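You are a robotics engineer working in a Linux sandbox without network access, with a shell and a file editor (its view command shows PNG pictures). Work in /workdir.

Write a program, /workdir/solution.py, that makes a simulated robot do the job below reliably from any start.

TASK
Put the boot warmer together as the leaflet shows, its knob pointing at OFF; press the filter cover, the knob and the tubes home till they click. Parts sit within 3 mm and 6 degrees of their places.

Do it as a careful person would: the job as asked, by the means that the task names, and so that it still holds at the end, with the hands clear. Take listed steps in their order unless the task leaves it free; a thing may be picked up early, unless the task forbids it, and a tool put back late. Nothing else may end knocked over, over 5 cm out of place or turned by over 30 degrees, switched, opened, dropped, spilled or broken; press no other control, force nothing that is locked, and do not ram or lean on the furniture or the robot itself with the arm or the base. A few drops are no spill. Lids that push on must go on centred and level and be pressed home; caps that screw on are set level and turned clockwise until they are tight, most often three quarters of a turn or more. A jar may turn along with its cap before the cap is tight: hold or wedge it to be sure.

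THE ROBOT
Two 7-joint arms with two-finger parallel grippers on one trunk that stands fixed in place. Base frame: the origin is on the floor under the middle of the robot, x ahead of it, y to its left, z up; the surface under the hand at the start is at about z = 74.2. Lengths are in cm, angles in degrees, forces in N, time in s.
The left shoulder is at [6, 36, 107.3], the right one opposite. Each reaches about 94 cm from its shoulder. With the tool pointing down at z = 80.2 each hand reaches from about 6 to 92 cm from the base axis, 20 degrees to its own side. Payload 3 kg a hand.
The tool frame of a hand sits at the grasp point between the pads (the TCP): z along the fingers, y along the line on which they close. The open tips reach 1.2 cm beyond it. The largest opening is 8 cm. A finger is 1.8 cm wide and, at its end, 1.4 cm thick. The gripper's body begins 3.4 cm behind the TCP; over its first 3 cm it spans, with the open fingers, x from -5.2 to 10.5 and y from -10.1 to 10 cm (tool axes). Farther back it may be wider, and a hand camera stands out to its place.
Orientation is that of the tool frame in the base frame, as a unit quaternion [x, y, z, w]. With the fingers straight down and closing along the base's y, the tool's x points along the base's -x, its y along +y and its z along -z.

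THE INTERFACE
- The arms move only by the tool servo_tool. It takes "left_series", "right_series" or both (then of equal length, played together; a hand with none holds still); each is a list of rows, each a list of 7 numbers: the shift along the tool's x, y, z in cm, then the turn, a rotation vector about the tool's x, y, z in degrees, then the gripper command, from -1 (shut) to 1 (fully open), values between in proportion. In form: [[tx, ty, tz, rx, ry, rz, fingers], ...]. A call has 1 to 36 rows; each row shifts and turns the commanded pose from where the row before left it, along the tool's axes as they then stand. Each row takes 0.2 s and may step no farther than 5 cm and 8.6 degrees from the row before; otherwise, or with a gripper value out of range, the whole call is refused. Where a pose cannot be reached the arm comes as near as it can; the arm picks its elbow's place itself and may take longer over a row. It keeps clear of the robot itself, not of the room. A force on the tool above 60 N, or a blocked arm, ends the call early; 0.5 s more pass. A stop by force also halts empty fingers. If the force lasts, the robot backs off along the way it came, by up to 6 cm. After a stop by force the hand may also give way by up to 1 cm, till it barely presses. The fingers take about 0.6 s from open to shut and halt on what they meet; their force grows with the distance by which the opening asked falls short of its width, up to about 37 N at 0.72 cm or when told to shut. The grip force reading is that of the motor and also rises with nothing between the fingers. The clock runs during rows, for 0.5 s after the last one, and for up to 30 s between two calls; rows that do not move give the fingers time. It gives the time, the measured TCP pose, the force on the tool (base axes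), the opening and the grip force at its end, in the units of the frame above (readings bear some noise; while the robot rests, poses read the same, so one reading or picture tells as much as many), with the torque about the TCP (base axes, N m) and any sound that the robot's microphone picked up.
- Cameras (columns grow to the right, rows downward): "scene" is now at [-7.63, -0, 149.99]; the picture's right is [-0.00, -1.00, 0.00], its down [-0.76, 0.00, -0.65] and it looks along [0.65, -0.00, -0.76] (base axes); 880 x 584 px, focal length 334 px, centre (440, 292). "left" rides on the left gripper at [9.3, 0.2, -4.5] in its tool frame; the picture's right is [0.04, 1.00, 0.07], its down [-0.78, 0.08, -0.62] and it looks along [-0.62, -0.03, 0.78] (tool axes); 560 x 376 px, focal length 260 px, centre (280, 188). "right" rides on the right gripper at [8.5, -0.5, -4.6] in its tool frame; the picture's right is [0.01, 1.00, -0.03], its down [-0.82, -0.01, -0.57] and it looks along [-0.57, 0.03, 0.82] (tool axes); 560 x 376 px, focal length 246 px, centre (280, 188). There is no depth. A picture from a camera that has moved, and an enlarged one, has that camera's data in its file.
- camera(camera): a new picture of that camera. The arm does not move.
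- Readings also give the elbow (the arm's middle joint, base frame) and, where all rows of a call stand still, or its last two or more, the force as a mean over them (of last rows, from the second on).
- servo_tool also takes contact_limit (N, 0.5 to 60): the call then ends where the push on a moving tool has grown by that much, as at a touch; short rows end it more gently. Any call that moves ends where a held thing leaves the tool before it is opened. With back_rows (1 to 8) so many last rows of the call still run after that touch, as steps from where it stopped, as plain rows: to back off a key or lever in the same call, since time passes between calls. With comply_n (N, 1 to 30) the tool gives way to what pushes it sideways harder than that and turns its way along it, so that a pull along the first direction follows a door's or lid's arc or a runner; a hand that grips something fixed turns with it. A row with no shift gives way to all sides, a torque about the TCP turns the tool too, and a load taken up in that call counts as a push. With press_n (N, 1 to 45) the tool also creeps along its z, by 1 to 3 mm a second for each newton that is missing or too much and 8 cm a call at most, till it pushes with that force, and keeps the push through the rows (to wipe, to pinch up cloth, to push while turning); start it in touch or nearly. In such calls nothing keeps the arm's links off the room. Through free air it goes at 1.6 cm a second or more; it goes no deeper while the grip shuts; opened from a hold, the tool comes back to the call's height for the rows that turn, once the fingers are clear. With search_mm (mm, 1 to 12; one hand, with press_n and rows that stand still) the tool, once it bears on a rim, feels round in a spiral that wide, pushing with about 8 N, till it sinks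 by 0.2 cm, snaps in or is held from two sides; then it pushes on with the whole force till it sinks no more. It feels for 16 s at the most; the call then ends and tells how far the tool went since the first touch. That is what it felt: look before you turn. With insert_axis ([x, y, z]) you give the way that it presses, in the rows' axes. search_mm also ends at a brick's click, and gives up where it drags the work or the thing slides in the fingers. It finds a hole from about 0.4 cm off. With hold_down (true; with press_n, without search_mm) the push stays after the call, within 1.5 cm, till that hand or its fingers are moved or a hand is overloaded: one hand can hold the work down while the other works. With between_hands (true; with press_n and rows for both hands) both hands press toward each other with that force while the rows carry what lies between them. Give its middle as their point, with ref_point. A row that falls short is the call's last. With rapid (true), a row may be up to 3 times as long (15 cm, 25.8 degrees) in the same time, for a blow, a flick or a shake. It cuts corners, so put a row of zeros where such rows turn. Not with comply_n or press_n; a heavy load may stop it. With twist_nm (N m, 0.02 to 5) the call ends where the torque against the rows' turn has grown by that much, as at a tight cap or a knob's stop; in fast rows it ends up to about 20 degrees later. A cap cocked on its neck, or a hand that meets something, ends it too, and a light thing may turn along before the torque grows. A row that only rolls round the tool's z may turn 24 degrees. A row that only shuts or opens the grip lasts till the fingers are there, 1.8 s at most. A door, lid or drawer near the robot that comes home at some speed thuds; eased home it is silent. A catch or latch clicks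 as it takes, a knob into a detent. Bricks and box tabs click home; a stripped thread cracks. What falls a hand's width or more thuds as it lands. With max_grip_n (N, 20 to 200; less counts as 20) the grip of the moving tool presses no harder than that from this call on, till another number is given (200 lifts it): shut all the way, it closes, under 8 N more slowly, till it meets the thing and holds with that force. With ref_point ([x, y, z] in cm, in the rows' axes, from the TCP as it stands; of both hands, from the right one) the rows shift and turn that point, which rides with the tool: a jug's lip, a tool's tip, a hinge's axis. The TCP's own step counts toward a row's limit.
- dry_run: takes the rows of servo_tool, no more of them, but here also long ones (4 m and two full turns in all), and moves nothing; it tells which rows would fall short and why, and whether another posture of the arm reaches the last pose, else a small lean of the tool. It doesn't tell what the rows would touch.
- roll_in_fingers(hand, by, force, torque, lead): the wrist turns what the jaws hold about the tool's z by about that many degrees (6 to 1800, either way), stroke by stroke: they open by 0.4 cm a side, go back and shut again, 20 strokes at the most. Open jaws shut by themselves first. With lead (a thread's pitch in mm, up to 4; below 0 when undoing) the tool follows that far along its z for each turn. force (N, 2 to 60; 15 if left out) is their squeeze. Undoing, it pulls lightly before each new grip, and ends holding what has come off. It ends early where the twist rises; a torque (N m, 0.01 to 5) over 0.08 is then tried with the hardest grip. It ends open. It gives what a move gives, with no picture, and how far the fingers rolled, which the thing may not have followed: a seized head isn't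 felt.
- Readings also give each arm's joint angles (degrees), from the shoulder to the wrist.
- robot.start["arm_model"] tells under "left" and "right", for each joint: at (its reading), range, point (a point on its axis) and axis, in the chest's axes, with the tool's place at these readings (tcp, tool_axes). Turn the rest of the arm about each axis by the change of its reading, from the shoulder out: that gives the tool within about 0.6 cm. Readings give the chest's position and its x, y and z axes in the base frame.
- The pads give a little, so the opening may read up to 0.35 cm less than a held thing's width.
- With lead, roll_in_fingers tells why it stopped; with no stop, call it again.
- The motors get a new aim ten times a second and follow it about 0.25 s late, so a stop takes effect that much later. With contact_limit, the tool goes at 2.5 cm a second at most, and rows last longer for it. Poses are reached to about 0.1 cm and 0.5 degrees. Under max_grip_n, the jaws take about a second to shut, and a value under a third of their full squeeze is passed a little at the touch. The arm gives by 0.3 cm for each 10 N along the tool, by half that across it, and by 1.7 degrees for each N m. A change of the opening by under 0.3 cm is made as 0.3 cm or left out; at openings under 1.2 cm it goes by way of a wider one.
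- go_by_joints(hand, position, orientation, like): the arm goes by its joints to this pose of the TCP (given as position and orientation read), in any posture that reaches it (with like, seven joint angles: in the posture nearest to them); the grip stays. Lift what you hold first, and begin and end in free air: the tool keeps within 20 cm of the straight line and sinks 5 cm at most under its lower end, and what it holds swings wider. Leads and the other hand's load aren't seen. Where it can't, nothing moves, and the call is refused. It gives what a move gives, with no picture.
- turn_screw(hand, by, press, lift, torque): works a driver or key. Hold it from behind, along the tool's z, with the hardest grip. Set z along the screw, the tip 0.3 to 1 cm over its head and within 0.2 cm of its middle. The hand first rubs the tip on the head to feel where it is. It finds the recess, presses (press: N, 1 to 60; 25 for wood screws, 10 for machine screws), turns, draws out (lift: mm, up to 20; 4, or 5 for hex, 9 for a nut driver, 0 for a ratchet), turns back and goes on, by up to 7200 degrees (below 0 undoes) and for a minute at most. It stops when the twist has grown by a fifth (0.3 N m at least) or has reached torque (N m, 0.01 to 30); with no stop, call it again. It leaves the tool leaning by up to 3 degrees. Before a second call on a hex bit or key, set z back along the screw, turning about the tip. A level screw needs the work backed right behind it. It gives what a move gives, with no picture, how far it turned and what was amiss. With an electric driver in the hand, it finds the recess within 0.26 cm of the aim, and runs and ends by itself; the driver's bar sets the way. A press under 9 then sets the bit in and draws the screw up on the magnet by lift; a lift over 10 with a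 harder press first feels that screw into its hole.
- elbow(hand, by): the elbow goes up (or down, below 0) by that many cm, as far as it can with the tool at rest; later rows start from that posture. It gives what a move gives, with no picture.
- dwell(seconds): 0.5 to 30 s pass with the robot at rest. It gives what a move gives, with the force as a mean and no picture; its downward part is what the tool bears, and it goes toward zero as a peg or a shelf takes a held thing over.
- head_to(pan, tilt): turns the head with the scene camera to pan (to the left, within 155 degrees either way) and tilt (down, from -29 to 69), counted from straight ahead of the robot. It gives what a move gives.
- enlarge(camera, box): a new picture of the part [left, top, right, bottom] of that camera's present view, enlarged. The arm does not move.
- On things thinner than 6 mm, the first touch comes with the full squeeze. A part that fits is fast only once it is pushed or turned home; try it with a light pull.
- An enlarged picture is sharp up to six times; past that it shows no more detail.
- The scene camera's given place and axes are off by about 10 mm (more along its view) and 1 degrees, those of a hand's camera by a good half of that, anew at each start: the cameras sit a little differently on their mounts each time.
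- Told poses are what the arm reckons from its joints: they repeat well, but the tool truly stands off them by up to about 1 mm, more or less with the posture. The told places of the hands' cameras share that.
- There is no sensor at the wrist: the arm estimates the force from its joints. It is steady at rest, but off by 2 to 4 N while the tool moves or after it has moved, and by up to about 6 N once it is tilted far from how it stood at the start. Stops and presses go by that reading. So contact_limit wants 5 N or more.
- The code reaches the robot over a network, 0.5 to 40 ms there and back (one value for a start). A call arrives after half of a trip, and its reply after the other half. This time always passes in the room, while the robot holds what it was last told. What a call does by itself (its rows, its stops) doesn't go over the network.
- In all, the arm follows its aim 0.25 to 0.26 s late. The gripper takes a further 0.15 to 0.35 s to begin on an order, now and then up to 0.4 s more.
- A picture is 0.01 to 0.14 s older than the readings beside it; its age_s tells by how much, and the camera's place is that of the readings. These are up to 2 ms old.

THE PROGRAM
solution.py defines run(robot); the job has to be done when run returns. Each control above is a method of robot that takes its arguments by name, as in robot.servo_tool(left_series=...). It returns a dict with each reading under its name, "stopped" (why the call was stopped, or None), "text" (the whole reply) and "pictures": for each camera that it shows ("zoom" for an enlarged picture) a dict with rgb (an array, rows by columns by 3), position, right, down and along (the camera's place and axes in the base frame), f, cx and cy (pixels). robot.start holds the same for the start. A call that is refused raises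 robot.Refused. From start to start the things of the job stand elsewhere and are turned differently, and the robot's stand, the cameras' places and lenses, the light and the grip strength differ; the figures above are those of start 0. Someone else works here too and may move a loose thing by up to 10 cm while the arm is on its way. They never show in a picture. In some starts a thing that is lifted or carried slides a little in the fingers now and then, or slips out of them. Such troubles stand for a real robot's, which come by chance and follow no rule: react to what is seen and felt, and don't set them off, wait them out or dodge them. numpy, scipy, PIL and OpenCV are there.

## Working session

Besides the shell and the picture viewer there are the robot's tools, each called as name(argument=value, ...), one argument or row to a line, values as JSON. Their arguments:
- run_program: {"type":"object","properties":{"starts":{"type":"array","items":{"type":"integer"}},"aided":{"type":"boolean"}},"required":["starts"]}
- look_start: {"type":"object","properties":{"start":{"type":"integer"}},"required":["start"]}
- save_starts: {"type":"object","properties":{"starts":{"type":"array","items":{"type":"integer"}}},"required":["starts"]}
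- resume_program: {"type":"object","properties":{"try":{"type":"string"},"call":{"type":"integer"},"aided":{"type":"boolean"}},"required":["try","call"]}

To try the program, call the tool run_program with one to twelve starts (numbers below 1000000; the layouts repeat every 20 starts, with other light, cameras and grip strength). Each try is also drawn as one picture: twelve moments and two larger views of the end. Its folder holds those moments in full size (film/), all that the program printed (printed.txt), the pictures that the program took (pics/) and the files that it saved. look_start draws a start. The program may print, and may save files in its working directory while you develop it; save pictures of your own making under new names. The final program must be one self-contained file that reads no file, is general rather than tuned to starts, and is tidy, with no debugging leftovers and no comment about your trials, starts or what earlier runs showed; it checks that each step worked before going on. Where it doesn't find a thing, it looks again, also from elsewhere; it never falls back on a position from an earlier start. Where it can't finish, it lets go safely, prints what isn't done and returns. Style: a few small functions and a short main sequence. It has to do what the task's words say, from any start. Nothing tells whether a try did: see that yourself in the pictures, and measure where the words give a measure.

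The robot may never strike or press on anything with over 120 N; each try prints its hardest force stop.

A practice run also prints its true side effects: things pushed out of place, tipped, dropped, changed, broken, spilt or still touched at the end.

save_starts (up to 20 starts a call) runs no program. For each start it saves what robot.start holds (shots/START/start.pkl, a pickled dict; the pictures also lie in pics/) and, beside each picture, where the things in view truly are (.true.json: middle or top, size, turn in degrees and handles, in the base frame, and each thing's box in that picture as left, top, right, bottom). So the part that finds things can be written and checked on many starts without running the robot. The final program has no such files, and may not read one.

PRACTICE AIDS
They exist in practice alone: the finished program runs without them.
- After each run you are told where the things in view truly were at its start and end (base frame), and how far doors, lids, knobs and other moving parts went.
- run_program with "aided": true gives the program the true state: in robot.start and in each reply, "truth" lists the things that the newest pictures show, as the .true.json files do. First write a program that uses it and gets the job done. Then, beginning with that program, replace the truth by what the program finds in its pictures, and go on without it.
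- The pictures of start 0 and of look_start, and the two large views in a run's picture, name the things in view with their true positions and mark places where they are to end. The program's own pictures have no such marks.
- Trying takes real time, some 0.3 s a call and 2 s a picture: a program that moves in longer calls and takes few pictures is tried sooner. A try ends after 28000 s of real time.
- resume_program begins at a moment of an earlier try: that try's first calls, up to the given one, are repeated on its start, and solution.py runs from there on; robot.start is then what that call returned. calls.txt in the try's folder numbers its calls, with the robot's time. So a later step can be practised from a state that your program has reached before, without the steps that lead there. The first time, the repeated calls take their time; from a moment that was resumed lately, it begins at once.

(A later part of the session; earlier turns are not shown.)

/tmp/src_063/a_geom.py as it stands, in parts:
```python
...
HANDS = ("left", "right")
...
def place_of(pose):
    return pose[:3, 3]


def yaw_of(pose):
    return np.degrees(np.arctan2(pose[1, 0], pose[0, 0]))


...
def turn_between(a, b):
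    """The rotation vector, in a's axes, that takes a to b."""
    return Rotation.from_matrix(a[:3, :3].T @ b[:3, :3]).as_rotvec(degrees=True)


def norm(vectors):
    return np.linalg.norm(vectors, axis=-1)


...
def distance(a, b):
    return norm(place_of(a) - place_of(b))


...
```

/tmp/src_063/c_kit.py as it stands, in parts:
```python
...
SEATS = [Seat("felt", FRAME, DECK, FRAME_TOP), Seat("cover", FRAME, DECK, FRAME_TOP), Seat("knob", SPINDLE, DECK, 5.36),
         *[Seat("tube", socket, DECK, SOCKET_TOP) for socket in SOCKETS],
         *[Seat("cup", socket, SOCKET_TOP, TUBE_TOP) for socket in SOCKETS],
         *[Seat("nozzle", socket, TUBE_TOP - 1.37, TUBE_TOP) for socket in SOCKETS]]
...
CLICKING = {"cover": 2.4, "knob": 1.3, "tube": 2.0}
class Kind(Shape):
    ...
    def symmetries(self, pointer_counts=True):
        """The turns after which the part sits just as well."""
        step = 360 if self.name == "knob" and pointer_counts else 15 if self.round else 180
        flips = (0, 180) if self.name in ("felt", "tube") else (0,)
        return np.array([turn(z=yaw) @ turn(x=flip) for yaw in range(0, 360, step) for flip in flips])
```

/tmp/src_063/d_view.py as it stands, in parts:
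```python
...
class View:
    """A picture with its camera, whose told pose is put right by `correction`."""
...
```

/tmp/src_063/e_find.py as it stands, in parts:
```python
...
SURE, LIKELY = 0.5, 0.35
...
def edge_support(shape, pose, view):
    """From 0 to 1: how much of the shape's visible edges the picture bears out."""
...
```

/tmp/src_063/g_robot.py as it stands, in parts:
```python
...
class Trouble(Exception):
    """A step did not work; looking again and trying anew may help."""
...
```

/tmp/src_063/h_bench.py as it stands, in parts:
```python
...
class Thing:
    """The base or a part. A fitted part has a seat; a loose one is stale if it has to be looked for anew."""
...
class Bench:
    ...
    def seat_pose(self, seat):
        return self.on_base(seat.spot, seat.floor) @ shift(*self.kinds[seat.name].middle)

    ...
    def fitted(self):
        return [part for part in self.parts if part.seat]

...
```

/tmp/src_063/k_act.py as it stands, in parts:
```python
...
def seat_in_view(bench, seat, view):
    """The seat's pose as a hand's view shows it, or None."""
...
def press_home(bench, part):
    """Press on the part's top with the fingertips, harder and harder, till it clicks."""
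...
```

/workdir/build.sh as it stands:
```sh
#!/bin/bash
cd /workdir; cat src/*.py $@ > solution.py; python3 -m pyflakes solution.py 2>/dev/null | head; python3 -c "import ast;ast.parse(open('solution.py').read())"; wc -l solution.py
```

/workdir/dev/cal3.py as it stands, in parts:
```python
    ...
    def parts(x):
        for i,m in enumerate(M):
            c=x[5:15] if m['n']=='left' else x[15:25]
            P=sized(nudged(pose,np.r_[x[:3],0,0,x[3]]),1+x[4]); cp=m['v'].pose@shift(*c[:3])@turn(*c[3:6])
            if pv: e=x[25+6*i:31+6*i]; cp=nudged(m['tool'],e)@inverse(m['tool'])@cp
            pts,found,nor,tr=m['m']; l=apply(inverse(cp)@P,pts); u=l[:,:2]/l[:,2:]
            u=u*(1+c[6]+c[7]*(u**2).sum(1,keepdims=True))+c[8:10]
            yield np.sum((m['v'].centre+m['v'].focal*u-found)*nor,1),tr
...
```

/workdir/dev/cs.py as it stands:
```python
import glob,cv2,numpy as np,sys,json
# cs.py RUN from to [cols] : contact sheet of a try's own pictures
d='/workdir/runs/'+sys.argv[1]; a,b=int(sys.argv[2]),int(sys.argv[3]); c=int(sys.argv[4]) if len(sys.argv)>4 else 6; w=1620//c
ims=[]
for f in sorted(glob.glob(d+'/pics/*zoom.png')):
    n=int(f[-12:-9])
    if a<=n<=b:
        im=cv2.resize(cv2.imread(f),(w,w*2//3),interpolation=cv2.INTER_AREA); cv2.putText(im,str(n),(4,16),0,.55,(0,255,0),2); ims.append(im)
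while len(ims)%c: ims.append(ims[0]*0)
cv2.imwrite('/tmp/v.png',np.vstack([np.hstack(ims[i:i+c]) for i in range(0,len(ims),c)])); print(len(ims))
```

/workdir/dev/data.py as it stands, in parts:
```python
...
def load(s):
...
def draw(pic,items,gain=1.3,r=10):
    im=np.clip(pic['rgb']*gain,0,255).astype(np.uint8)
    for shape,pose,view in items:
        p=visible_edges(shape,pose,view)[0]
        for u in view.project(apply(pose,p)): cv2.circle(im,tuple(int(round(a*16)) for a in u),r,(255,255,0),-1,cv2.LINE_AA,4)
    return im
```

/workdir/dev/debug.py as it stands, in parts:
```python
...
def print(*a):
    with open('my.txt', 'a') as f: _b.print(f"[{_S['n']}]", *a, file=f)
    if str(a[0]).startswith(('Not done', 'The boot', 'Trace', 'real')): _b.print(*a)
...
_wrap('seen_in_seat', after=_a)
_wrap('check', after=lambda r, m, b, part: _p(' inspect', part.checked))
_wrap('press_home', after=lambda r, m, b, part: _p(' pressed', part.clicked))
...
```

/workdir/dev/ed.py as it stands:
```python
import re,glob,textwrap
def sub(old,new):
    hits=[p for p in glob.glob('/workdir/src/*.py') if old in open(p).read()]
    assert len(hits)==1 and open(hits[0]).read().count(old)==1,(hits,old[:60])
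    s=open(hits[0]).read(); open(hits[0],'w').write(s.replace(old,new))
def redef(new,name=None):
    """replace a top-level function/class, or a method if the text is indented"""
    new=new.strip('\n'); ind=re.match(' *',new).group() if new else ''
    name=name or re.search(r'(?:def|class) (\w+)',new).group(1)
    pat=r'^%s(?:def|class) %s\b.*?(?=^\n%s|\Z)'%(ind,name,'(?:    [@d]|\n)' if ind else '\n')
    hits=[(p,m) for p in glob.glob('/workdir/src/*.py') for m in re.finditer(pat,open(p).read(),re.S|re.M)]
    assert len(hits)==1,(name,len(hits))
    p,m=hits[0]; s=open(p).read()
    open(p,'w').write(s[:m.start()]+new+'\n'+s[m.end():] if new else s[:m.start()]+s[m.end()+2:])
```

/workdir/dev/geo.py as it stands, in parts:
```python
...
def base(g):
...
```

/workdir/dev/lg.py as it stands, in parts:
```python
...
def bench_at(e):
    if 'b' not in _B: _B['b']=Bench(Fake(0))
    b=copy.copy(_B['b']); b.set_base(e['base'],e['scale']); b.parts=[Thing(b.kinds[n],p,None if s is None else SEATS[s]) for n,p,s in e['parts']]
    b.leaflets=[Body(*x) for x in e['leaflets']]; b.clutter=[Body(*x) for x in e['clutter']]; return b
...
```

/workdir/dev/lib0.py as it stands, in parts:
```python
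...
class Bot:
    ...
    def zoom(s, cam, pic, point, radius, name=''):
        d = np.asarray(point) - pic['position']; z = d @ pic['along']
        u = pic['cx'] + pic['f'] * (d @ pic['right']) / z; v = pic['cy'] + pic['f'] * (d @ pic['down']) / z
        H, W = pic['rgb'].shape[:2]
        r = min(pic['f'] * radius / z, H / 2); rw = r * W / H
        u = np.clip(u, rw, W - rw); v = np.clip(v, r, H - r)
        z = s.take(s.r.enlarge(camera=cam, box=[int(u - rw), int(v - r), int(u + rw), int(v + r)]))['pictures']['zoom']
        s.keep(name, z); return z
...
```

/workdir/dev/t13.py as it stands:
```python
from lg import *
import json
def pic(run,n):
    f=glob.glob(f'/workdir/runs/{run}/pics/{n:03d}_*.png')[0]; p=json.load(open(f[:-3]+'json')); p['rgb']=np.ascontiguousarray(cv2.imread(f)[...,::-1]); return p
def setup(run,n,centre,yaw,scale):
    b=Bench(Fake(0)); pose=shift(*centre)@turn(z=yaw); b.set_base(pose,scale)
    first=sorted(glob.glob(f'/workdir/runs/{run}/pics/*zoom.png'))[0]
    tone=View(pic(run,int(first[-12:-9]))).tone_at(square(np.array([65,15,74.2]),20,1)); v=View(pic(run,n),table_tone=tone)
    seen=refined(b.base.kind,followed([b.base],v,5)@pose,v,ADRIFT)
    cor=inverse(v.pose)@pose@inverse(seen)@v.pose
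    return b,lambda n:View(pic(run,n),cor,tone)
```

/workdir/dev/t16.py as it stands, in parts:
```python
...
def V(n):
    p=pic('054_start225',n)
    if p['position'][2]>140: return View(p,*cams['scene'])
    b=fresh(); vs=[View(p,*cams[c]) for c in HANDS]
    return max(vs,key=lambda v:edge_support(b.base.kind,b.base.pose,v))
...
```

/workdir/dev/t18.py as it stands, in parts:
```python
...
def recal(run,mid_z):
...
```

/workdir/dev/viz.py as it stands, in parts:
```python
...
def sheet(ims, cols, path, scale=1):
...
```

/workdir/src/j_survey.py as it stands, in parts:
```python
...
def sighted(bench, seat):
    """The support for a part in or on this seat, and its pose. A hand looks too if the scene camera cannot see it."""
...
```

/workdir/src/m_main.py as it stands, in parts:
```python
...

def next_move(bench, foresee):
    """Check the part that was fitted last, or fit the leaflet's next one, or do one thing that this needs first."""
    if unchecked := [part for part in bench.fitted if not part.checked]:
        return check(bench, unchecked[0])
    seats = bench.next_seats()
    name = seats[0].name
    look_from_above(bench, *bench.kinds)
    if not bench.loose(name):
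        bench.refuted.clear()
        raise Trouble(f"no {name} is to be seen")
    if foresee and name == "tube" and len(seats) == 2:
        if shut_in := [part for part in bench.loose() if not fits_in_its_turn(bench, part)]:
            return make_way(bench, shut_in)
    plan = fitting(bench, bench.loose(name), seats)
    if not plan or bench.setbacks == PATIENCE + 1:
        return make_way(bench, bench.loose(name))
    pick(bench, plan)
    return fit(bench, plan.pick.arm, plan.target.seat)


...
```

```bash
cd /workdir/dev; python3 - <<'EOF'
from t18 import *
R=pickle.load(open('/tmp/t19_0.pkl','rb'))+pickle.load(open('/tmp/t19_1.pkl','rb')); ims=[]
for x in sorted(R,key=lambda x:-x[11]):
    if x[3]=='nozzle' and x[4]<1 and x[11]>2.6:
        e=[e for e in log(x[0]) if e['n']==x[1] and e['tag']=='inspect'][0]
        print(x[:3],np.round(x[4:],2),[(t['centre'],t['tilt']) for t in e['truth'] if t['name']=='nozzle'], turn_between(bench_at(e).seat_pose(SEATS[e['seat']]),e['things'][0][1]))
EOF
```

```text
('058_start227', 213, 'scene') [0.1  1.   0.7  0.2  4.88 0.7  0.19 4.88] [([66.3, -6.0, 95.6], 0), ([60.7, -23.1, 77.7], 0)] [3.69 3.18 1.43]
('053_start191', 258, 'scene') [0.1  1.   0.74 0.5  3.85 0.74 0.5  3.9 ] [([46.9, 13.9, 77.8], 0), ([62.0, 0.2, 95.4], 0)] [-1.09 -3.69  1.03]
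('053_start191', 276, 'scene') [0.18 1.   0.75 0.44 3.7  0.75 0.44 3.71] [([73.3, 3.2, 95.4], 0), ([62.0, 0.2, 95.4], 0)] [-0.23 -3.69 -0.48]
('058_start227', 232, 'scene') [0.66 1.   0.76 0.47 3.63 0.76 0.47 3.67] [([66.3, -6.0, 95.6], 0), ([74.1, 3.0, 95.6], 0)] [2.22 2.88 0.57]
('051_start166', 197, 'scene') [0.13 1.   0.7  0.38 2.8  0.7  0.38 2.84] [([70.3, -19.3, 94.9], 0), ([68.3, -7.4, 94.9], 0)] [-1.92  2.04  0.82]
('058_start231', 225, 'scene') [0.11 1.   0.73 0.27 2.84 0.73 0.27 2.83] [([46.9, 13.9, 77.8], 0), ([61.8, 0.2, 95.4], 0)] [-0.96 -2.67  0.77]
('048_start187', 251, 'scene') [0.05 1.   0.72 0.17 2.6  0.72 0.16 2.61] [([66.2, -5.9, 95.6], 0), ([60.7, -23.2, 77.7], 0)] [-1.8  -1.88  1.23]
```

```bash
cd /workdir/dev; python3 - <<'EOF'
from ed import *
redef('''
def check(bench, part, strict):
    """Look whether a part that was let go sits in its seat, and press it home if it has yet to click.
    Unless strict, one that looks only a little off is left so and reported, so that the rest can be fitted."""
    name, (score, pose) = part.kind.name, sighted(bench, part.seat)
    skew = norm(turn_between(part.pose, pose)[:3 if len(part.kind.symmetries()) < 5 else 2])
    misfit = max(distance(pose, part.pose) / (0.6 if name in ("felt", "cover") else 0.95),
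                 skew / (8 if name == "nozzle" else 5))
    sits = score > LIKELY and misfit < 1
    if not (sits or part.clicked or (not strict and score > SURE and misfit < 2)):
        part.seat, part.pose, part.stale = None, pose, score < LIKELY
        raise Trouble(f"the {name} does not sit right")
    if name in CLICKING and not part.clicked and part.presses < 3:
        press_home(bench, part)
        return
    part.checked = True
    if not sits:
        bench.doubts.append(f"the {name} does not look as if it sat right")
    elif name in CLICKING and not part.clicked:
        bench.doubts.append(f"the {name} sits in its place, but was not heard to click")
''')
sub('def next_move(bench, foresee):','def next_move(bench, strict):')
sub('return check(bench, unchecked[0])','return check(bench, unchecked[0], strict)')
sub('if foresee and name','if strict and name')
EOF
sed -i "s/_wrap('check', after=lambda r, m, b, part:/_wrap('check', after=lambda r, m, b, part, strict:/" debug.py; cd ..; ./build.sh; python3 dev/tidy.py; cd dev; for r in 240 242 245 247 249; do ls ../runs/063_start$r/pics | grep -c zoom.png; done; python3 cs.py 063_start249 45 290 9
```

```text
2122 solution.py
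unused ['run']
undefined []
long []
prints ['print(f"Setback: {trouble}.")', 'print("Not done: the base could not be located, so nothing was fitted.")', 'print(f"Not done: {\'; \'.join(faults)}." if faults else "The boot warmer is put together.")']
files []
longest [(25, 'get_bearings'), (24, 'solve'), (24, 'grasps'), (22, 'match_edges'), (22, 'look_closely'), (22, 'aim')]
77
77
65
73
65
54
```

View /tmp/v.png

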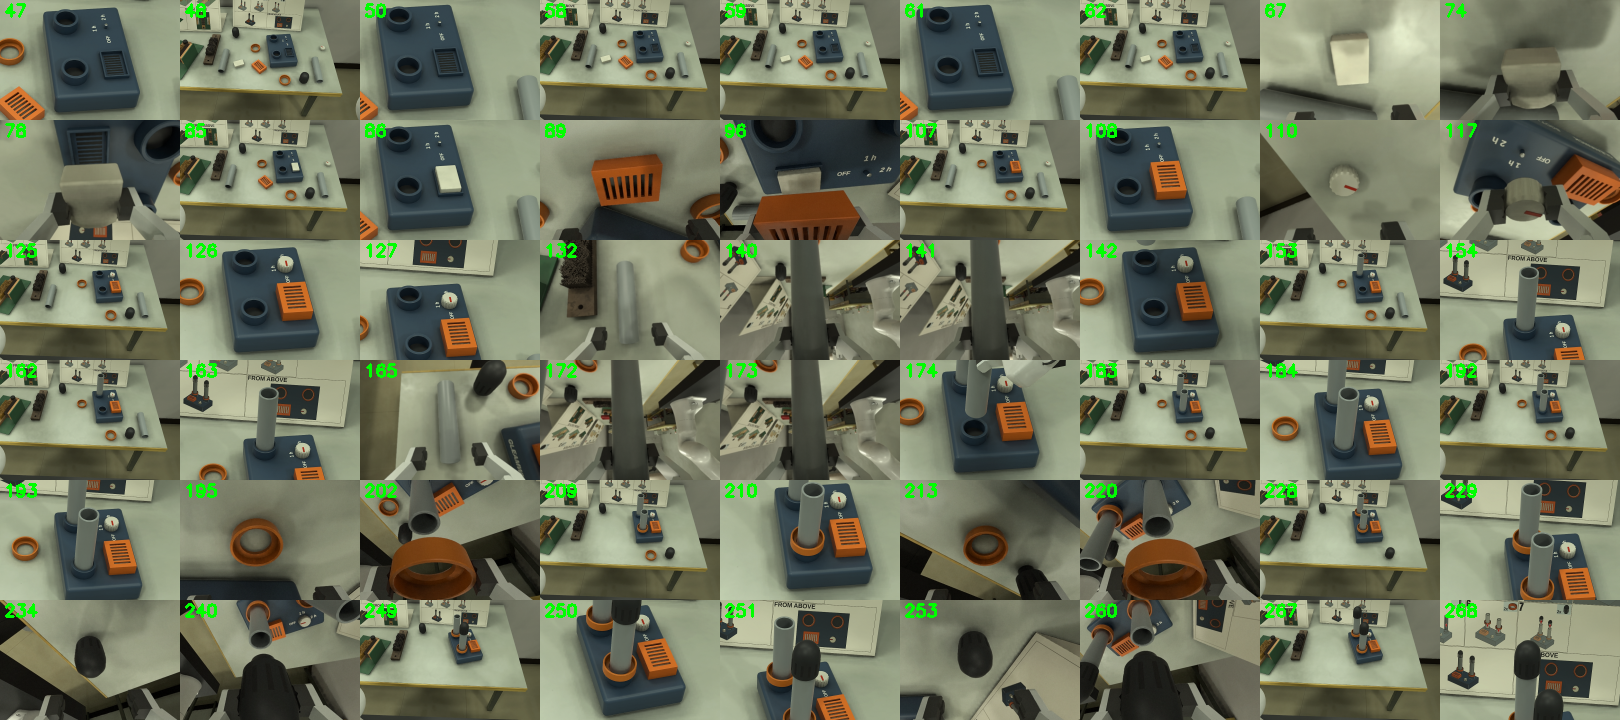

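```bash
cd /workdir/dev; python3 - <<'EOF'
from t18 import *
run='063_start249'; b,cams=recal(run,77.5); print(place_of(b.base.pose),yaw_of(b.base.pose))
b.parts=[Thing(b.kinds[s.name],b.seat_pose(s),s) for s in SEATS[:7]]; ims=[]
for n,c in ((228,'scene'),(234,'right'),(240,'right'),(249,'scene')):
    p=pic(run,n); v=View(p,*cams[c]); print(n,np.round(p['position'],1),np.round(p['along'],2))
    ims.append(cv2.resize(draw(p,[(t.kind,t.pose,v) for t in [b.base]+b.parts[3:5]],r=7),(800,536)))
sheet(ims,2,'/tmp/v.png')
ns=[int(x[-12:-9]) for x in sorted(glob.glob(f'../runs/{run}/pics/*zoom.png'))]
L=open(f'../runs/{run}/calls.txt').read().split('\n'); en=[i for i,l in enumerate(L) if 'enlarge' in l]
print('\n'.join(L[en[ns.index(229)]:en[ns.index(249)]+1]))
EOF
```

```text
[57.19 -9.16 77.57] 6.030042042389049
228 [ -7.9   0.4 149.6] [ 0.62  0.03 -0.78]
234 [ 42.8 -12.3  89.4] [-0.32 -0.44 -0.84]
240 [ 52.2   2.5 107.4] [-0.14 -0.52 -0.84]
249 [ -7.9   0.4 149.6] [ 0.62  0.03 -0.78]
196 534.9 s enlarge
197 544.8 s servo_tool
198 546.5 s servo_tool
199 547.3 s servo_tool
200 547.3 s enlarge
201 548.9 s servo_tool
202 551.6 s servo_tool
203 554.1 s servo_tool
204 555.7 s servo_tool
205 559.5 s servo_tool
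206 559.5 s enlarge
207 560.9 s servo_tool
208 563.1 s servo_tool
209 581.0 s servo_tool
210 582.6 s servo_tool
211 584.1 s servo_tool
212 584.9 s servo_tool
213 591.6 s servo_tool
214 591.6 s enlarge
```

View /tmp/v.png

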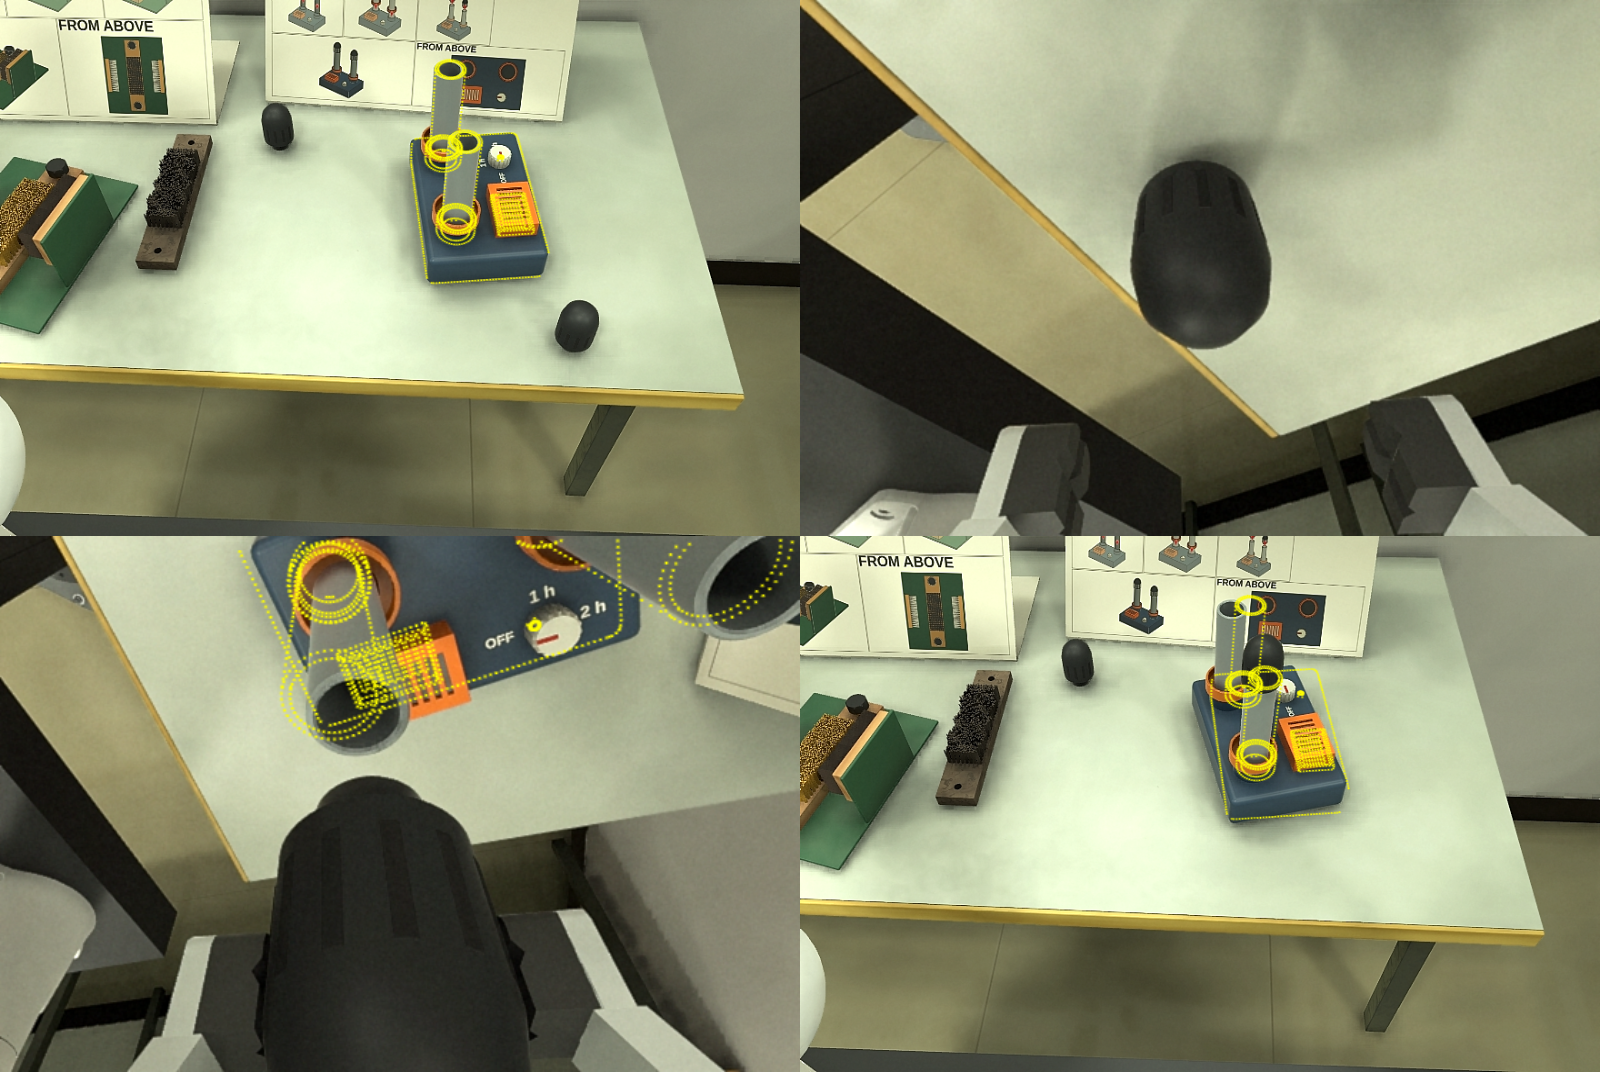

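```bash
cd /workdir/dev; sed -n 1,60p ../src/g_robot.py; python3 - <<'EOF'
from t18 import *
run='063_start249'; b,cams=recal(run,77.5)
b.parts=[Thing(b.kinds[s.name],b.seat_pose(s),s) for s in SEATS[:7]]
seat=min(SEATS[7:],key=lambda s:b.seat_pose(s)[0,3]); print(place_of(b.seat_pose(seat)))
for c in HANDS:
    v=View(pic(run,240),*cams[c]); print(c,edge_support(b.base.kind,b.base.pose,v)); g=seat_in_view(b,seat,v); print(g is not None and place_of(g)-place_of(b.seat_pose(seat)))
EOF
cd ..; python3 - <<'EOF'
import glob,re,collections
C=collections.Counter()
for f in sorted(glob.glob('runs/0[45]*/my.txt')):
    if int(f[5:8])<42: continue
    L=open(f).read().split('\n'); pick=None
    for i,l in enumerate(L):
        if ' PICK ' in l: pick=l.split('PICK ')[1].split()[0]
        if ' lowered' in l: C[pick,'all']+=1
        if 'search_mm' in l:
            C[pick,'search']+=1
            if pick in('nozzle','cup'): print(f[5:-7],pick,l[45:130],'|',L[i+1][:40],'|',[x[6:110] for x in L[i-3:i] if 'hold' in x])
print(sorted(C.items()))
EOF
```

```text
# ---------------------------------------------------------------- the robot

class Trouble(Exception):
    """A step did not work; looking again and trying anew may help."""


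def attempt(step, *arguments, **options):
    """Do a step; tell whether it went through, and print why if it did not."""
    try:
        step(*arguments, **options)
    except Trouble as trouble:
        print(f"Setback: {trouble}.")
        return False
    return True


class Link:
    """The connection to the robot, with its latest readings and a count of the clicks heard."""

    def __init__(self, robot):
        self.robot, self.readings, self.clicks = robot, dict(robot.start), 0

    def call(self, control, **arguments):
        try:
            reply = getattr(self.robot, control)(**arguments)
        except self.robot.Refused as why:
            raise Trouble(f"{control} was refused: {why}") from why
        self.readings.update(reply)
        self.clicks += bool(re.search("heard:.*(snap|click)", reply["text"]))
        return reply


class Camera:
    """The scene camera, or the one that rides on an arm."""

    def __init__(self, link, name, arm=None):
        self.link, self.name, self.arm = link, name, arm
        self.whole = View(link.call("camera", camera=name)["pictures"][name])
        self.mount = inverse(self.carrier()) @ self.whole.pose
        self.correction, self.table_tone = np.eye(4), 0

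    def carrier(self):
        return self.arm.pose if self.arm else np.eye(4)

    def picture(self, points):
        """A picture, enlarged as far as these points stay in it."""
        size = self.whole.size
        pixels = np.clip(self.whole.at(self.carrier() @ self.mount @ self.correction).project(points), 0, size)
        half = size * max(np.max(np.ptp(pixels, axis=0) / size), 1 / 6) / 2
        middle = np.clip((pixels.min(axis=0) + pixels.max(axis=0)) / 2, half, size - half)
        box = [int(round(value)) for value in np.r_[middle - half, middle + half]]
        return self.link.call("enlarge", camera=self.name, box=box)["pictures"]["zoom"]

    def look(self, points):
        view = View(self.picture(points), self.correction, self.table_tone)
        return view.past(apply(self.arm.pose, hand_bodies(self.arm.width))) if self.arm else view


class Arm:
    """One arm with its gripper and camera. `load` is the part that it holds, `hold` its pose in the tool's frame."""
[50.73 -6.25 95.85]
left 0.35255760429334443
[-0.08  0.06 -0.01]
right 0.17538419233871053
[ 0.64 -0.92  0.02]
042_start110 nozzle mm': 4}  [] pos [63.77, -3.99, 99.82] F [1.2, 7.3, 6.7] w 4.58 | [237]  lowered [ 0.25 -0.12 -0.06] | [' hold s0.85 w 4.58 slid [ 0.    0.07 -0.06] [0.01 0.03 0.  ] err [-0.09  0.04  0.18] tilt 0.4/0']
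042_start135 cup mm': 4} ft hand): it sank and bears again, or is held from two sides [] pos [42.9, -9 | [254]  lowered [-0.02  0.01 -0.51] | [' hold s0.84 w 6.02 slid [-0.02 -0.01  0.07] [ 0.01  0.26 -0.02] err [-0.09 -0.13 -0.02] tilt 0.3/0']
043_start140 cup mm': 4} ht hand): it sank and bears again, or is held from two sides [] pos [58.6, 13 | [234]  lowered [ 0.03  0.1  -0.55] | [' hold s0.76 w 5.33 slid [-0.15  0.07  0.04] [ 0.   -0.08 -0.  ] err [0.02 0.12 0.08] tilt 0.2/0']
043_start141 cup mm': 4}  [] pos [50.49, -9.46, 89.9] F [1.9, -7.7, 9.0] w 5.55 | [173]  lowered [-0.64  0.78 -0.51] | [' hold s0.75 w 5.55 slid [0.02 0.03 0.01] [ 0.01 -0.07  0.  ] err [0.03 0.01 0.14] tilt 0.1/0']
043_start153 cup mm': 4}  [] pos [65.55, 9.75, 90.17] F [-1.1, 2.4, 9.2] w 5.4 | [214]  lowered [ 0.22  0.1  -0.57] | [' hold s0.83 w 5.54 slid [-0.11 -0.14  0.04] [ 0.   -0.06  0.  ] err [-0.14 -0.23  0.  ] tilt 0.2/0']
043_start155 cup mm': 4} ft hand): it sank and bears again, or is held from two sides [] pos [42.76, - | [243]  lowered [-0.02  0.   -0.49] | [' hold s0.89 w 5.98 slid [-0.03  0.02  0.05] [-0.02 -0.01  0.02] err [-0.14 -0.15  0.05] tilt 0.3/0']
044_start171 cup mm': 4} ht hand): it sank and bears again, or is held from two sides [] pos [62.12, 0 | [167]  lowered [ 0.09  0.09 -0.51] | [' hold s0.71 w 5.34 slid [-0.07  0.01 -0.01] [ 0.   -0.08 -0.  ] err [0.02 0.06 0.  ] tilt 0.2/0']
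044_start176 cup mm': 4}  [] pos [62.8, -27.48, 89.11] F [5.0, 4.7, 5.8] w 5.41 | [202]  lowered [-0.2  -1.07 -0.73] | [' hold s0.82 w 5.41 slid [-0.06 -0.    0.05] [ 0.   -0.05 -0.  ] err [ 0.    0.02 -0.04] tilt 0.1/0']
044_start177 nozzle mm': 4} ht hand): it sank and bears again, or is held from two sides [] pos [54.11, 1 | [259]  lowered [ 0.02 -0.32  0.45] | [' hold s0.82 w 4.05 slid [0.06 0.1  0.1 ] [-0.   -0.01 -0.  ] err [-0.17 -0.31  0.44] tilt 0.3/2']
047_start172 nozzle mm': 4} ft hand): it sank and bears again, or is held from two sides [] pos [69.19, 2 | [272]  lowered [-0.07  0.21  0.41] | [' hold s0.74 w 3.84 slid [-0.02  0.27  0.25] [ 0.13  0.11 -0.  ] err [0.17 0.34 0.27] tilt 0.3/1']
051_start166 cup mm': 4}  [] pos [70.63, -19.01, 89.63] F [-5.6, 1.1, 10.0] w 5.48 | [144]  lowered [ 0.42  0.16 -0.37] | [' hold s0.74 w 5.61 slid [-0.06  0.06  0.06] [-0.02 -0.08 -0.  ] err [ 0.03  0.2  -0.01] tilt 0.3/0']
051_start166 cup mm': 4} ht hand): it sank and bears again, or is held from two sides [] pos [68.38, - | [162]  lowered [-0.    0.19 -0.63] | [' hold s0.80 w 5.46 slid [-0.09  0.04  0.05] [-0.01 -0.17 -0.  ] err [-0.02  0.27 -0.01] tilt 0.1/0']
053_start191 cup mm': 4} ht hand): it sank and bears again, or is held from two sides [] pos [62.13, 0 | [216]  lowered [ 0.1   0.14 -0.56] | [' hold s0.79 w 5.34 slid [-0.07  0.04  0.  ] [ 0.   -0.04 -0.  ] err [-0.01  0.14  0.11] tilt 0.4/1']
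053_start192 cup mm': 4} ht hand): it sank and bears again, or is held from two sides [] pos [68.13, 8 | [243]  lowered [-0.16  0.28 -0.54] | [' hold s0.75 w 5.42 slid [-0.13  0.03 -0.03] [-0.01 -0.06  0.  ] err [-0.07 -0.03  0.11] tilt 0.5/0']
053_start194 nozzle mm': 4}  [] pos [67.06, 8.82, 97.74] F [3.4, 10.4, 6.3] w 4.26 | [278]  lowered [ 1.07 -0.4   0.02] | [' hold s0.87 w 4.26 slid [0.02 0.02 0.  ] [ 0.01 -0.03  0.  ] err [0.02 0.03 0.06] tilt 0.2/0']
053_start196 cup mm': 4}  [] pos [64.13, -15.19, 89.22] F [0.3, -6.1, 8.5] w 5.35 | [193]  lowered [-0.39 -0.11 -0.56] | [' hold s0.82 w 5.4 slid [-0.11 -0.02  0.04] [-0.    0.02  0.  ] err [-0.11 -0.15  0.07] tilt 0.7/1']
053_start196 nozzle mm': 4}  [] pos [65.16, -15.0, 95.82] F [5.6, 7.1, 5.3] w 3.84 | [230]  lowered [0.6  0.01 0.32] | [' hold s0.82 w 3.84 slid [0.16 0.04 0.03] [ 0.   -0.01 -0.  ] err [ 0.03 -0.11  0.32] tilt 0.1/1']
053_start199 nozzle mm': 4}  [] pos [64.34, -15.97, 96.59] F [-1.4, -1.7, 8.8] w 3.92 | [231]  lowered [ 0.   -0.86  0.2 ] | [' hold s0.74 w 3.92 slid [0.18 0.11 0.17] [ 0.41 -0.77  0.  ] err [-0.07 -0.02  0.19] tilt 0.9/1']
058_start231 nozzle mm': 4} ht hand): it sank and bears again, or is held from two sides [] pos [73.39, 2 | [238]  lowered [ 0.34 -0.58  0.16] | [' hold s0.82 w 3.88 slid [ 0.03 -0.03 -0.02] [-0.01 -0.02  0.  ] err [-0.08  0.01  0.19] tilt 0.1/0']
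058_start235 cup mm': 4} ht hand): it sank and bears again, or is held from two sides [] pos [54.61, - | [234]  lowered [-0.01  0.06 -0.46] | [' hold s0.91 w 5.88 slid [-0.07  0.01  0.02] [-0.   -0.04  0.  ] err [-0.05  0.05  0.06] tilt 0.2/0']
[(('cover', 'all'), 70), (('cover', 'search'), 29), (('cup', 'all'), 142), (('cup', 'search'), 13), (('felt', 'all'), 69), (('knob', 'all'), 71), (('knob', 'search'), 43), (('nozzle', 'all'), 143), (('nozzle', 'search'), 7), (('tube', 'all'), 147), (('tube', 'search'), 32)]
```

```bash
cd /workdir; python3 - <<'EOF'
import glob,re,collections,numpy as np
C=collections.defaultdict(list)
for f in sorted(glob.glob('runs/0[456]*/my.txt')):
    if int(f[5:8])<42: continue
    L=open(f).read().split('\n'); pick=None
    for i,l in enumerate(L):
        if ' PICK ' in l: pick=l.split('PICK ')[1].split()[0]
        if 'search_mm' in l:
            why=l.split('4}')[1].split('[')[0].strip()[-40:]
            low=[x for x in L[i:i+4] if 'lowered' in x]
            if low: C[pick,why].append(np.array(low[0].split('[')[2][:-1].split(),float))
for k,v in sorted(C.items()):
    v=np.array(v); print(k,len(v),'lateral max %.2f'%np.linalg.norm(v[:,:2],axis=1).max(),'z',np.percentile(v[:,2],[0,50,100]).round(2))
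EOF
```

```text
('cover', '') 2 lateral max 0.62 z [0.13 0.15 0.16]
('cover', 'd bears again, or is held from two sides') 27 lateral max 0.72 z [-0.07  0.02  1.14]
('cup', '') 5 lateral max 1.09 z [-0.73 -0.56 -0.37]
('cup', 'd bears again, or is held from two sides') 8 lateral max 0.32 z [-0.63 -0.52 -0.46]
('knob', '') 3 lateral max 1.02 z [0.18 0.19 0.21]
('knob', 'd bears again, or is held from two sides') 40 lateral max 0.52 z [-0.01  0.18  0.43]
('nozzle', '') 4 lateral max 1.14 z [-0.06  0.11  0.32]
('nozzle', 'd bears again, or is held from two sides') 4 lateral max 0.67 z [0.16 0.3  0.45]
('tube', '') 13 lateral max 0.46 z [-0.34  0.04  2.09]
('tube', 'd bears again, or is held from two sides') 21 lateral max 0.79 z [-0.1   0.04  1.03]
```

```bash
cd /workdir && ls src && wc -l src/*.py && grep -n "def lower_into" -A70 src/*.py
```

```text
a_geom.py
b_shapes.py
c_kit.py
d_view.py
e_find.py
f_kin.py
g_robot.py
h_bench.py
i_plan.py
j_survey.py
k_act.py
l_way.py
m_main.py
    92 src/a_geom.py
   101 src/b_shapes.py
    94 src/c_kit.py
   166 src/d_view.py
   228 src/e_find.py
    92 src/f_kin.py
   146 src/g_robot.py
   198 src/h_bench.py
   195 src/i_plan.py
   249 src/j_survey.py
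   320 src/k_act.py
   182 src/l_way.py
    59 src/m_main.py
  2122 total
src/k_act.py:198:def lower_into(bench, arm, seat, tool):
src/k_act.py-199-    """Feel the part down into its seat, searching round if it comes to stand on the rim.
src/k_act.py-200-    The knob cannot be turned once it has clicked, so it is not pressed before its pointer is checked."""
src/k_act.py-201-    def way_left():
src/k_act.py-202-        return arm.pose[2, 3] - tool[2, 3]
src/k_act.py-203-
src/k_act.py-204-    depth = bench.depth(seat)
src/k_act.py-205-    arm.move(raised(tool, depth + 1.3))
src/k_act.py-206-    touched = arm.feel(raised(tool, -0.1), step=0.25)
src/k_act.py-207-    on_rim = touched and way_left() > 0.58 * depth and seat.name != "felt"
src/k_act.py-208-    if on_rim:
src/k_act.py-209-        arm.press(10, search_mm=4)
src/k_act.py-210-        on_rim = way_left() > depth - 0.2
src/k_act.py-211-    if not on_rim and seat.name in ("cover", "tube"):
src/k_act.py-212-        arm.press(20, comply_n=7)
src/k_act.py-213-    if on_rim or way_left() > max(0.58 * depth, 1.1):
src/k_act.py-214-        raise Trouble(f"the {seat.name} does not go in")
src/k_act.py-215-
src/k_act.py-216-
src/k_act.py-217-def press_home(bench, part):
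src/k_act.py-218-    """Press on the part's top with the fingertips, harder and harder, till it clicks."""
src/k_act.py-219-    clicks, opening, obstacles = bench.link.clicks, CLICKING[part.kind.name], bench.obstacles(part)
src/k_act.py-220-    top = raised(part.pose, part.kind.middle[2] + FINGERTIPS)
src/k_act.py-221-    tools = [top @ pointing_down(yaw, pitch) for yaw in range(0, 360, 15) for pitch in (-20, 0, 20)]
src/k_act.py-222-    station = cheapest(either_arm(bench, obstacles, tools, opening))
src/k_act.py-223-    part.presses += 1
src/k_act.py-224-    if not station:
src/k_act.py-225-        raise Trouble(f"no hand gets onto the {part.kind.name} to press it")
src/k_act.py-226-    arm = station.arm
src/k_act.py-227-    go_to(bench, station, 3.5, opening)
src/k_act.py-228-    if arm.feel(raised(station.tool, -0.5)):
src/k_act.py-229-        for force in (30, 45):
src/k_act.py-230-            if bench.link.clicks == clicks:
src/k_act.py-231-                arm.press(force, comply_n=7)
src/k_act.py-232-        if bench.link.clicks == clicks:
src/k_act.py-233-            arm.move(raised(station.tool, 1.5))
src/k_act.py-234-            arm.feel(raised(station.tool, -2.5), step=0.12, force=50)
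src/k_act.py-235-    part.clicked = bench.link.clicks > clicks
src/k_act.py-236-    arm.move(raised(station.tool, HOVER))
src/k_act.py-237-
src/k_act.py-238-
src/k_act.py-239-def check(bench, part, strict):
src/k_act.py-240-    """Look whether a part that was let go sits in its seat, and press it home if it has yet to click.
src/k_act.py-241-    Unless strict, one that looks only a little off is left so and reported, so that the rest can be fitted."""
src/k_act.py-242-    name, (score, pose) = part.kind.name, sighted(bench, part.seat)
src/k_act.py-243-    skew = norm(turn_between(part.pose, pose)[:3 if len(part.kind.symmetries()) < 5 else 2])
src/k_act.py-244-    misfit = max(distance(pose, part.pose) / (0.6 if name in ("felt", "cover") else 0.95),
src/k_act.py-245-                 skew / (8 if name == "nozzle" else 5))
src/k_act.py-246-    sits = score > LIKELY and misfit < 1
src/k_act.py-247-    if not (sits or part.clicked or (not strict and score > SURE and misfit < 2)):
src/k_act.py-248-        part.seat, part.pose, part.stale = None, pose, score < LIKELY
src/k_act.py-249-        raise Trouble(f"the {name} does not sit right")
src/k_act.py-250-    if name in CLICKING and not part.clicked and part.presses < 3:
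src/k_act.py-251-        press_home(bench, part)
src/k_act.py-252-        return
src/k_act.py-253-    part.checked = True
src/k_act.py-254-    if not sits:
src/k_act.py-255-        bench.doubts.append(f"the {name} does not look as if it sat right")
src/k_act.py-256-    elif name in CLICKING and not part.clicked:
src/k_act.py-257-        bench.doubts.append(f"the {name} sits in its place, but was not heard to click")
src/k_act.py-258-
src/k_act.py-259-
src/k_act.py-260-def carry(bench, arm, target):
src/k_act.py-261-    """Bring the held part over the target."""
src/k_act.py-262-    station = placings(arm, [arm.hold], arm.width, target)[0]
src/k_act.py-263-    if not station:
src/k_act.py-264-        raise Trouble(f"the {arm.load.kind.name} cannot be brought to its place as it is held")
src/k_act.py-265-    go_to(bench, station, target.hover)
src/k_act.py-266-    return station
src/k_act.py-267-
src/k_act.py-268-
```

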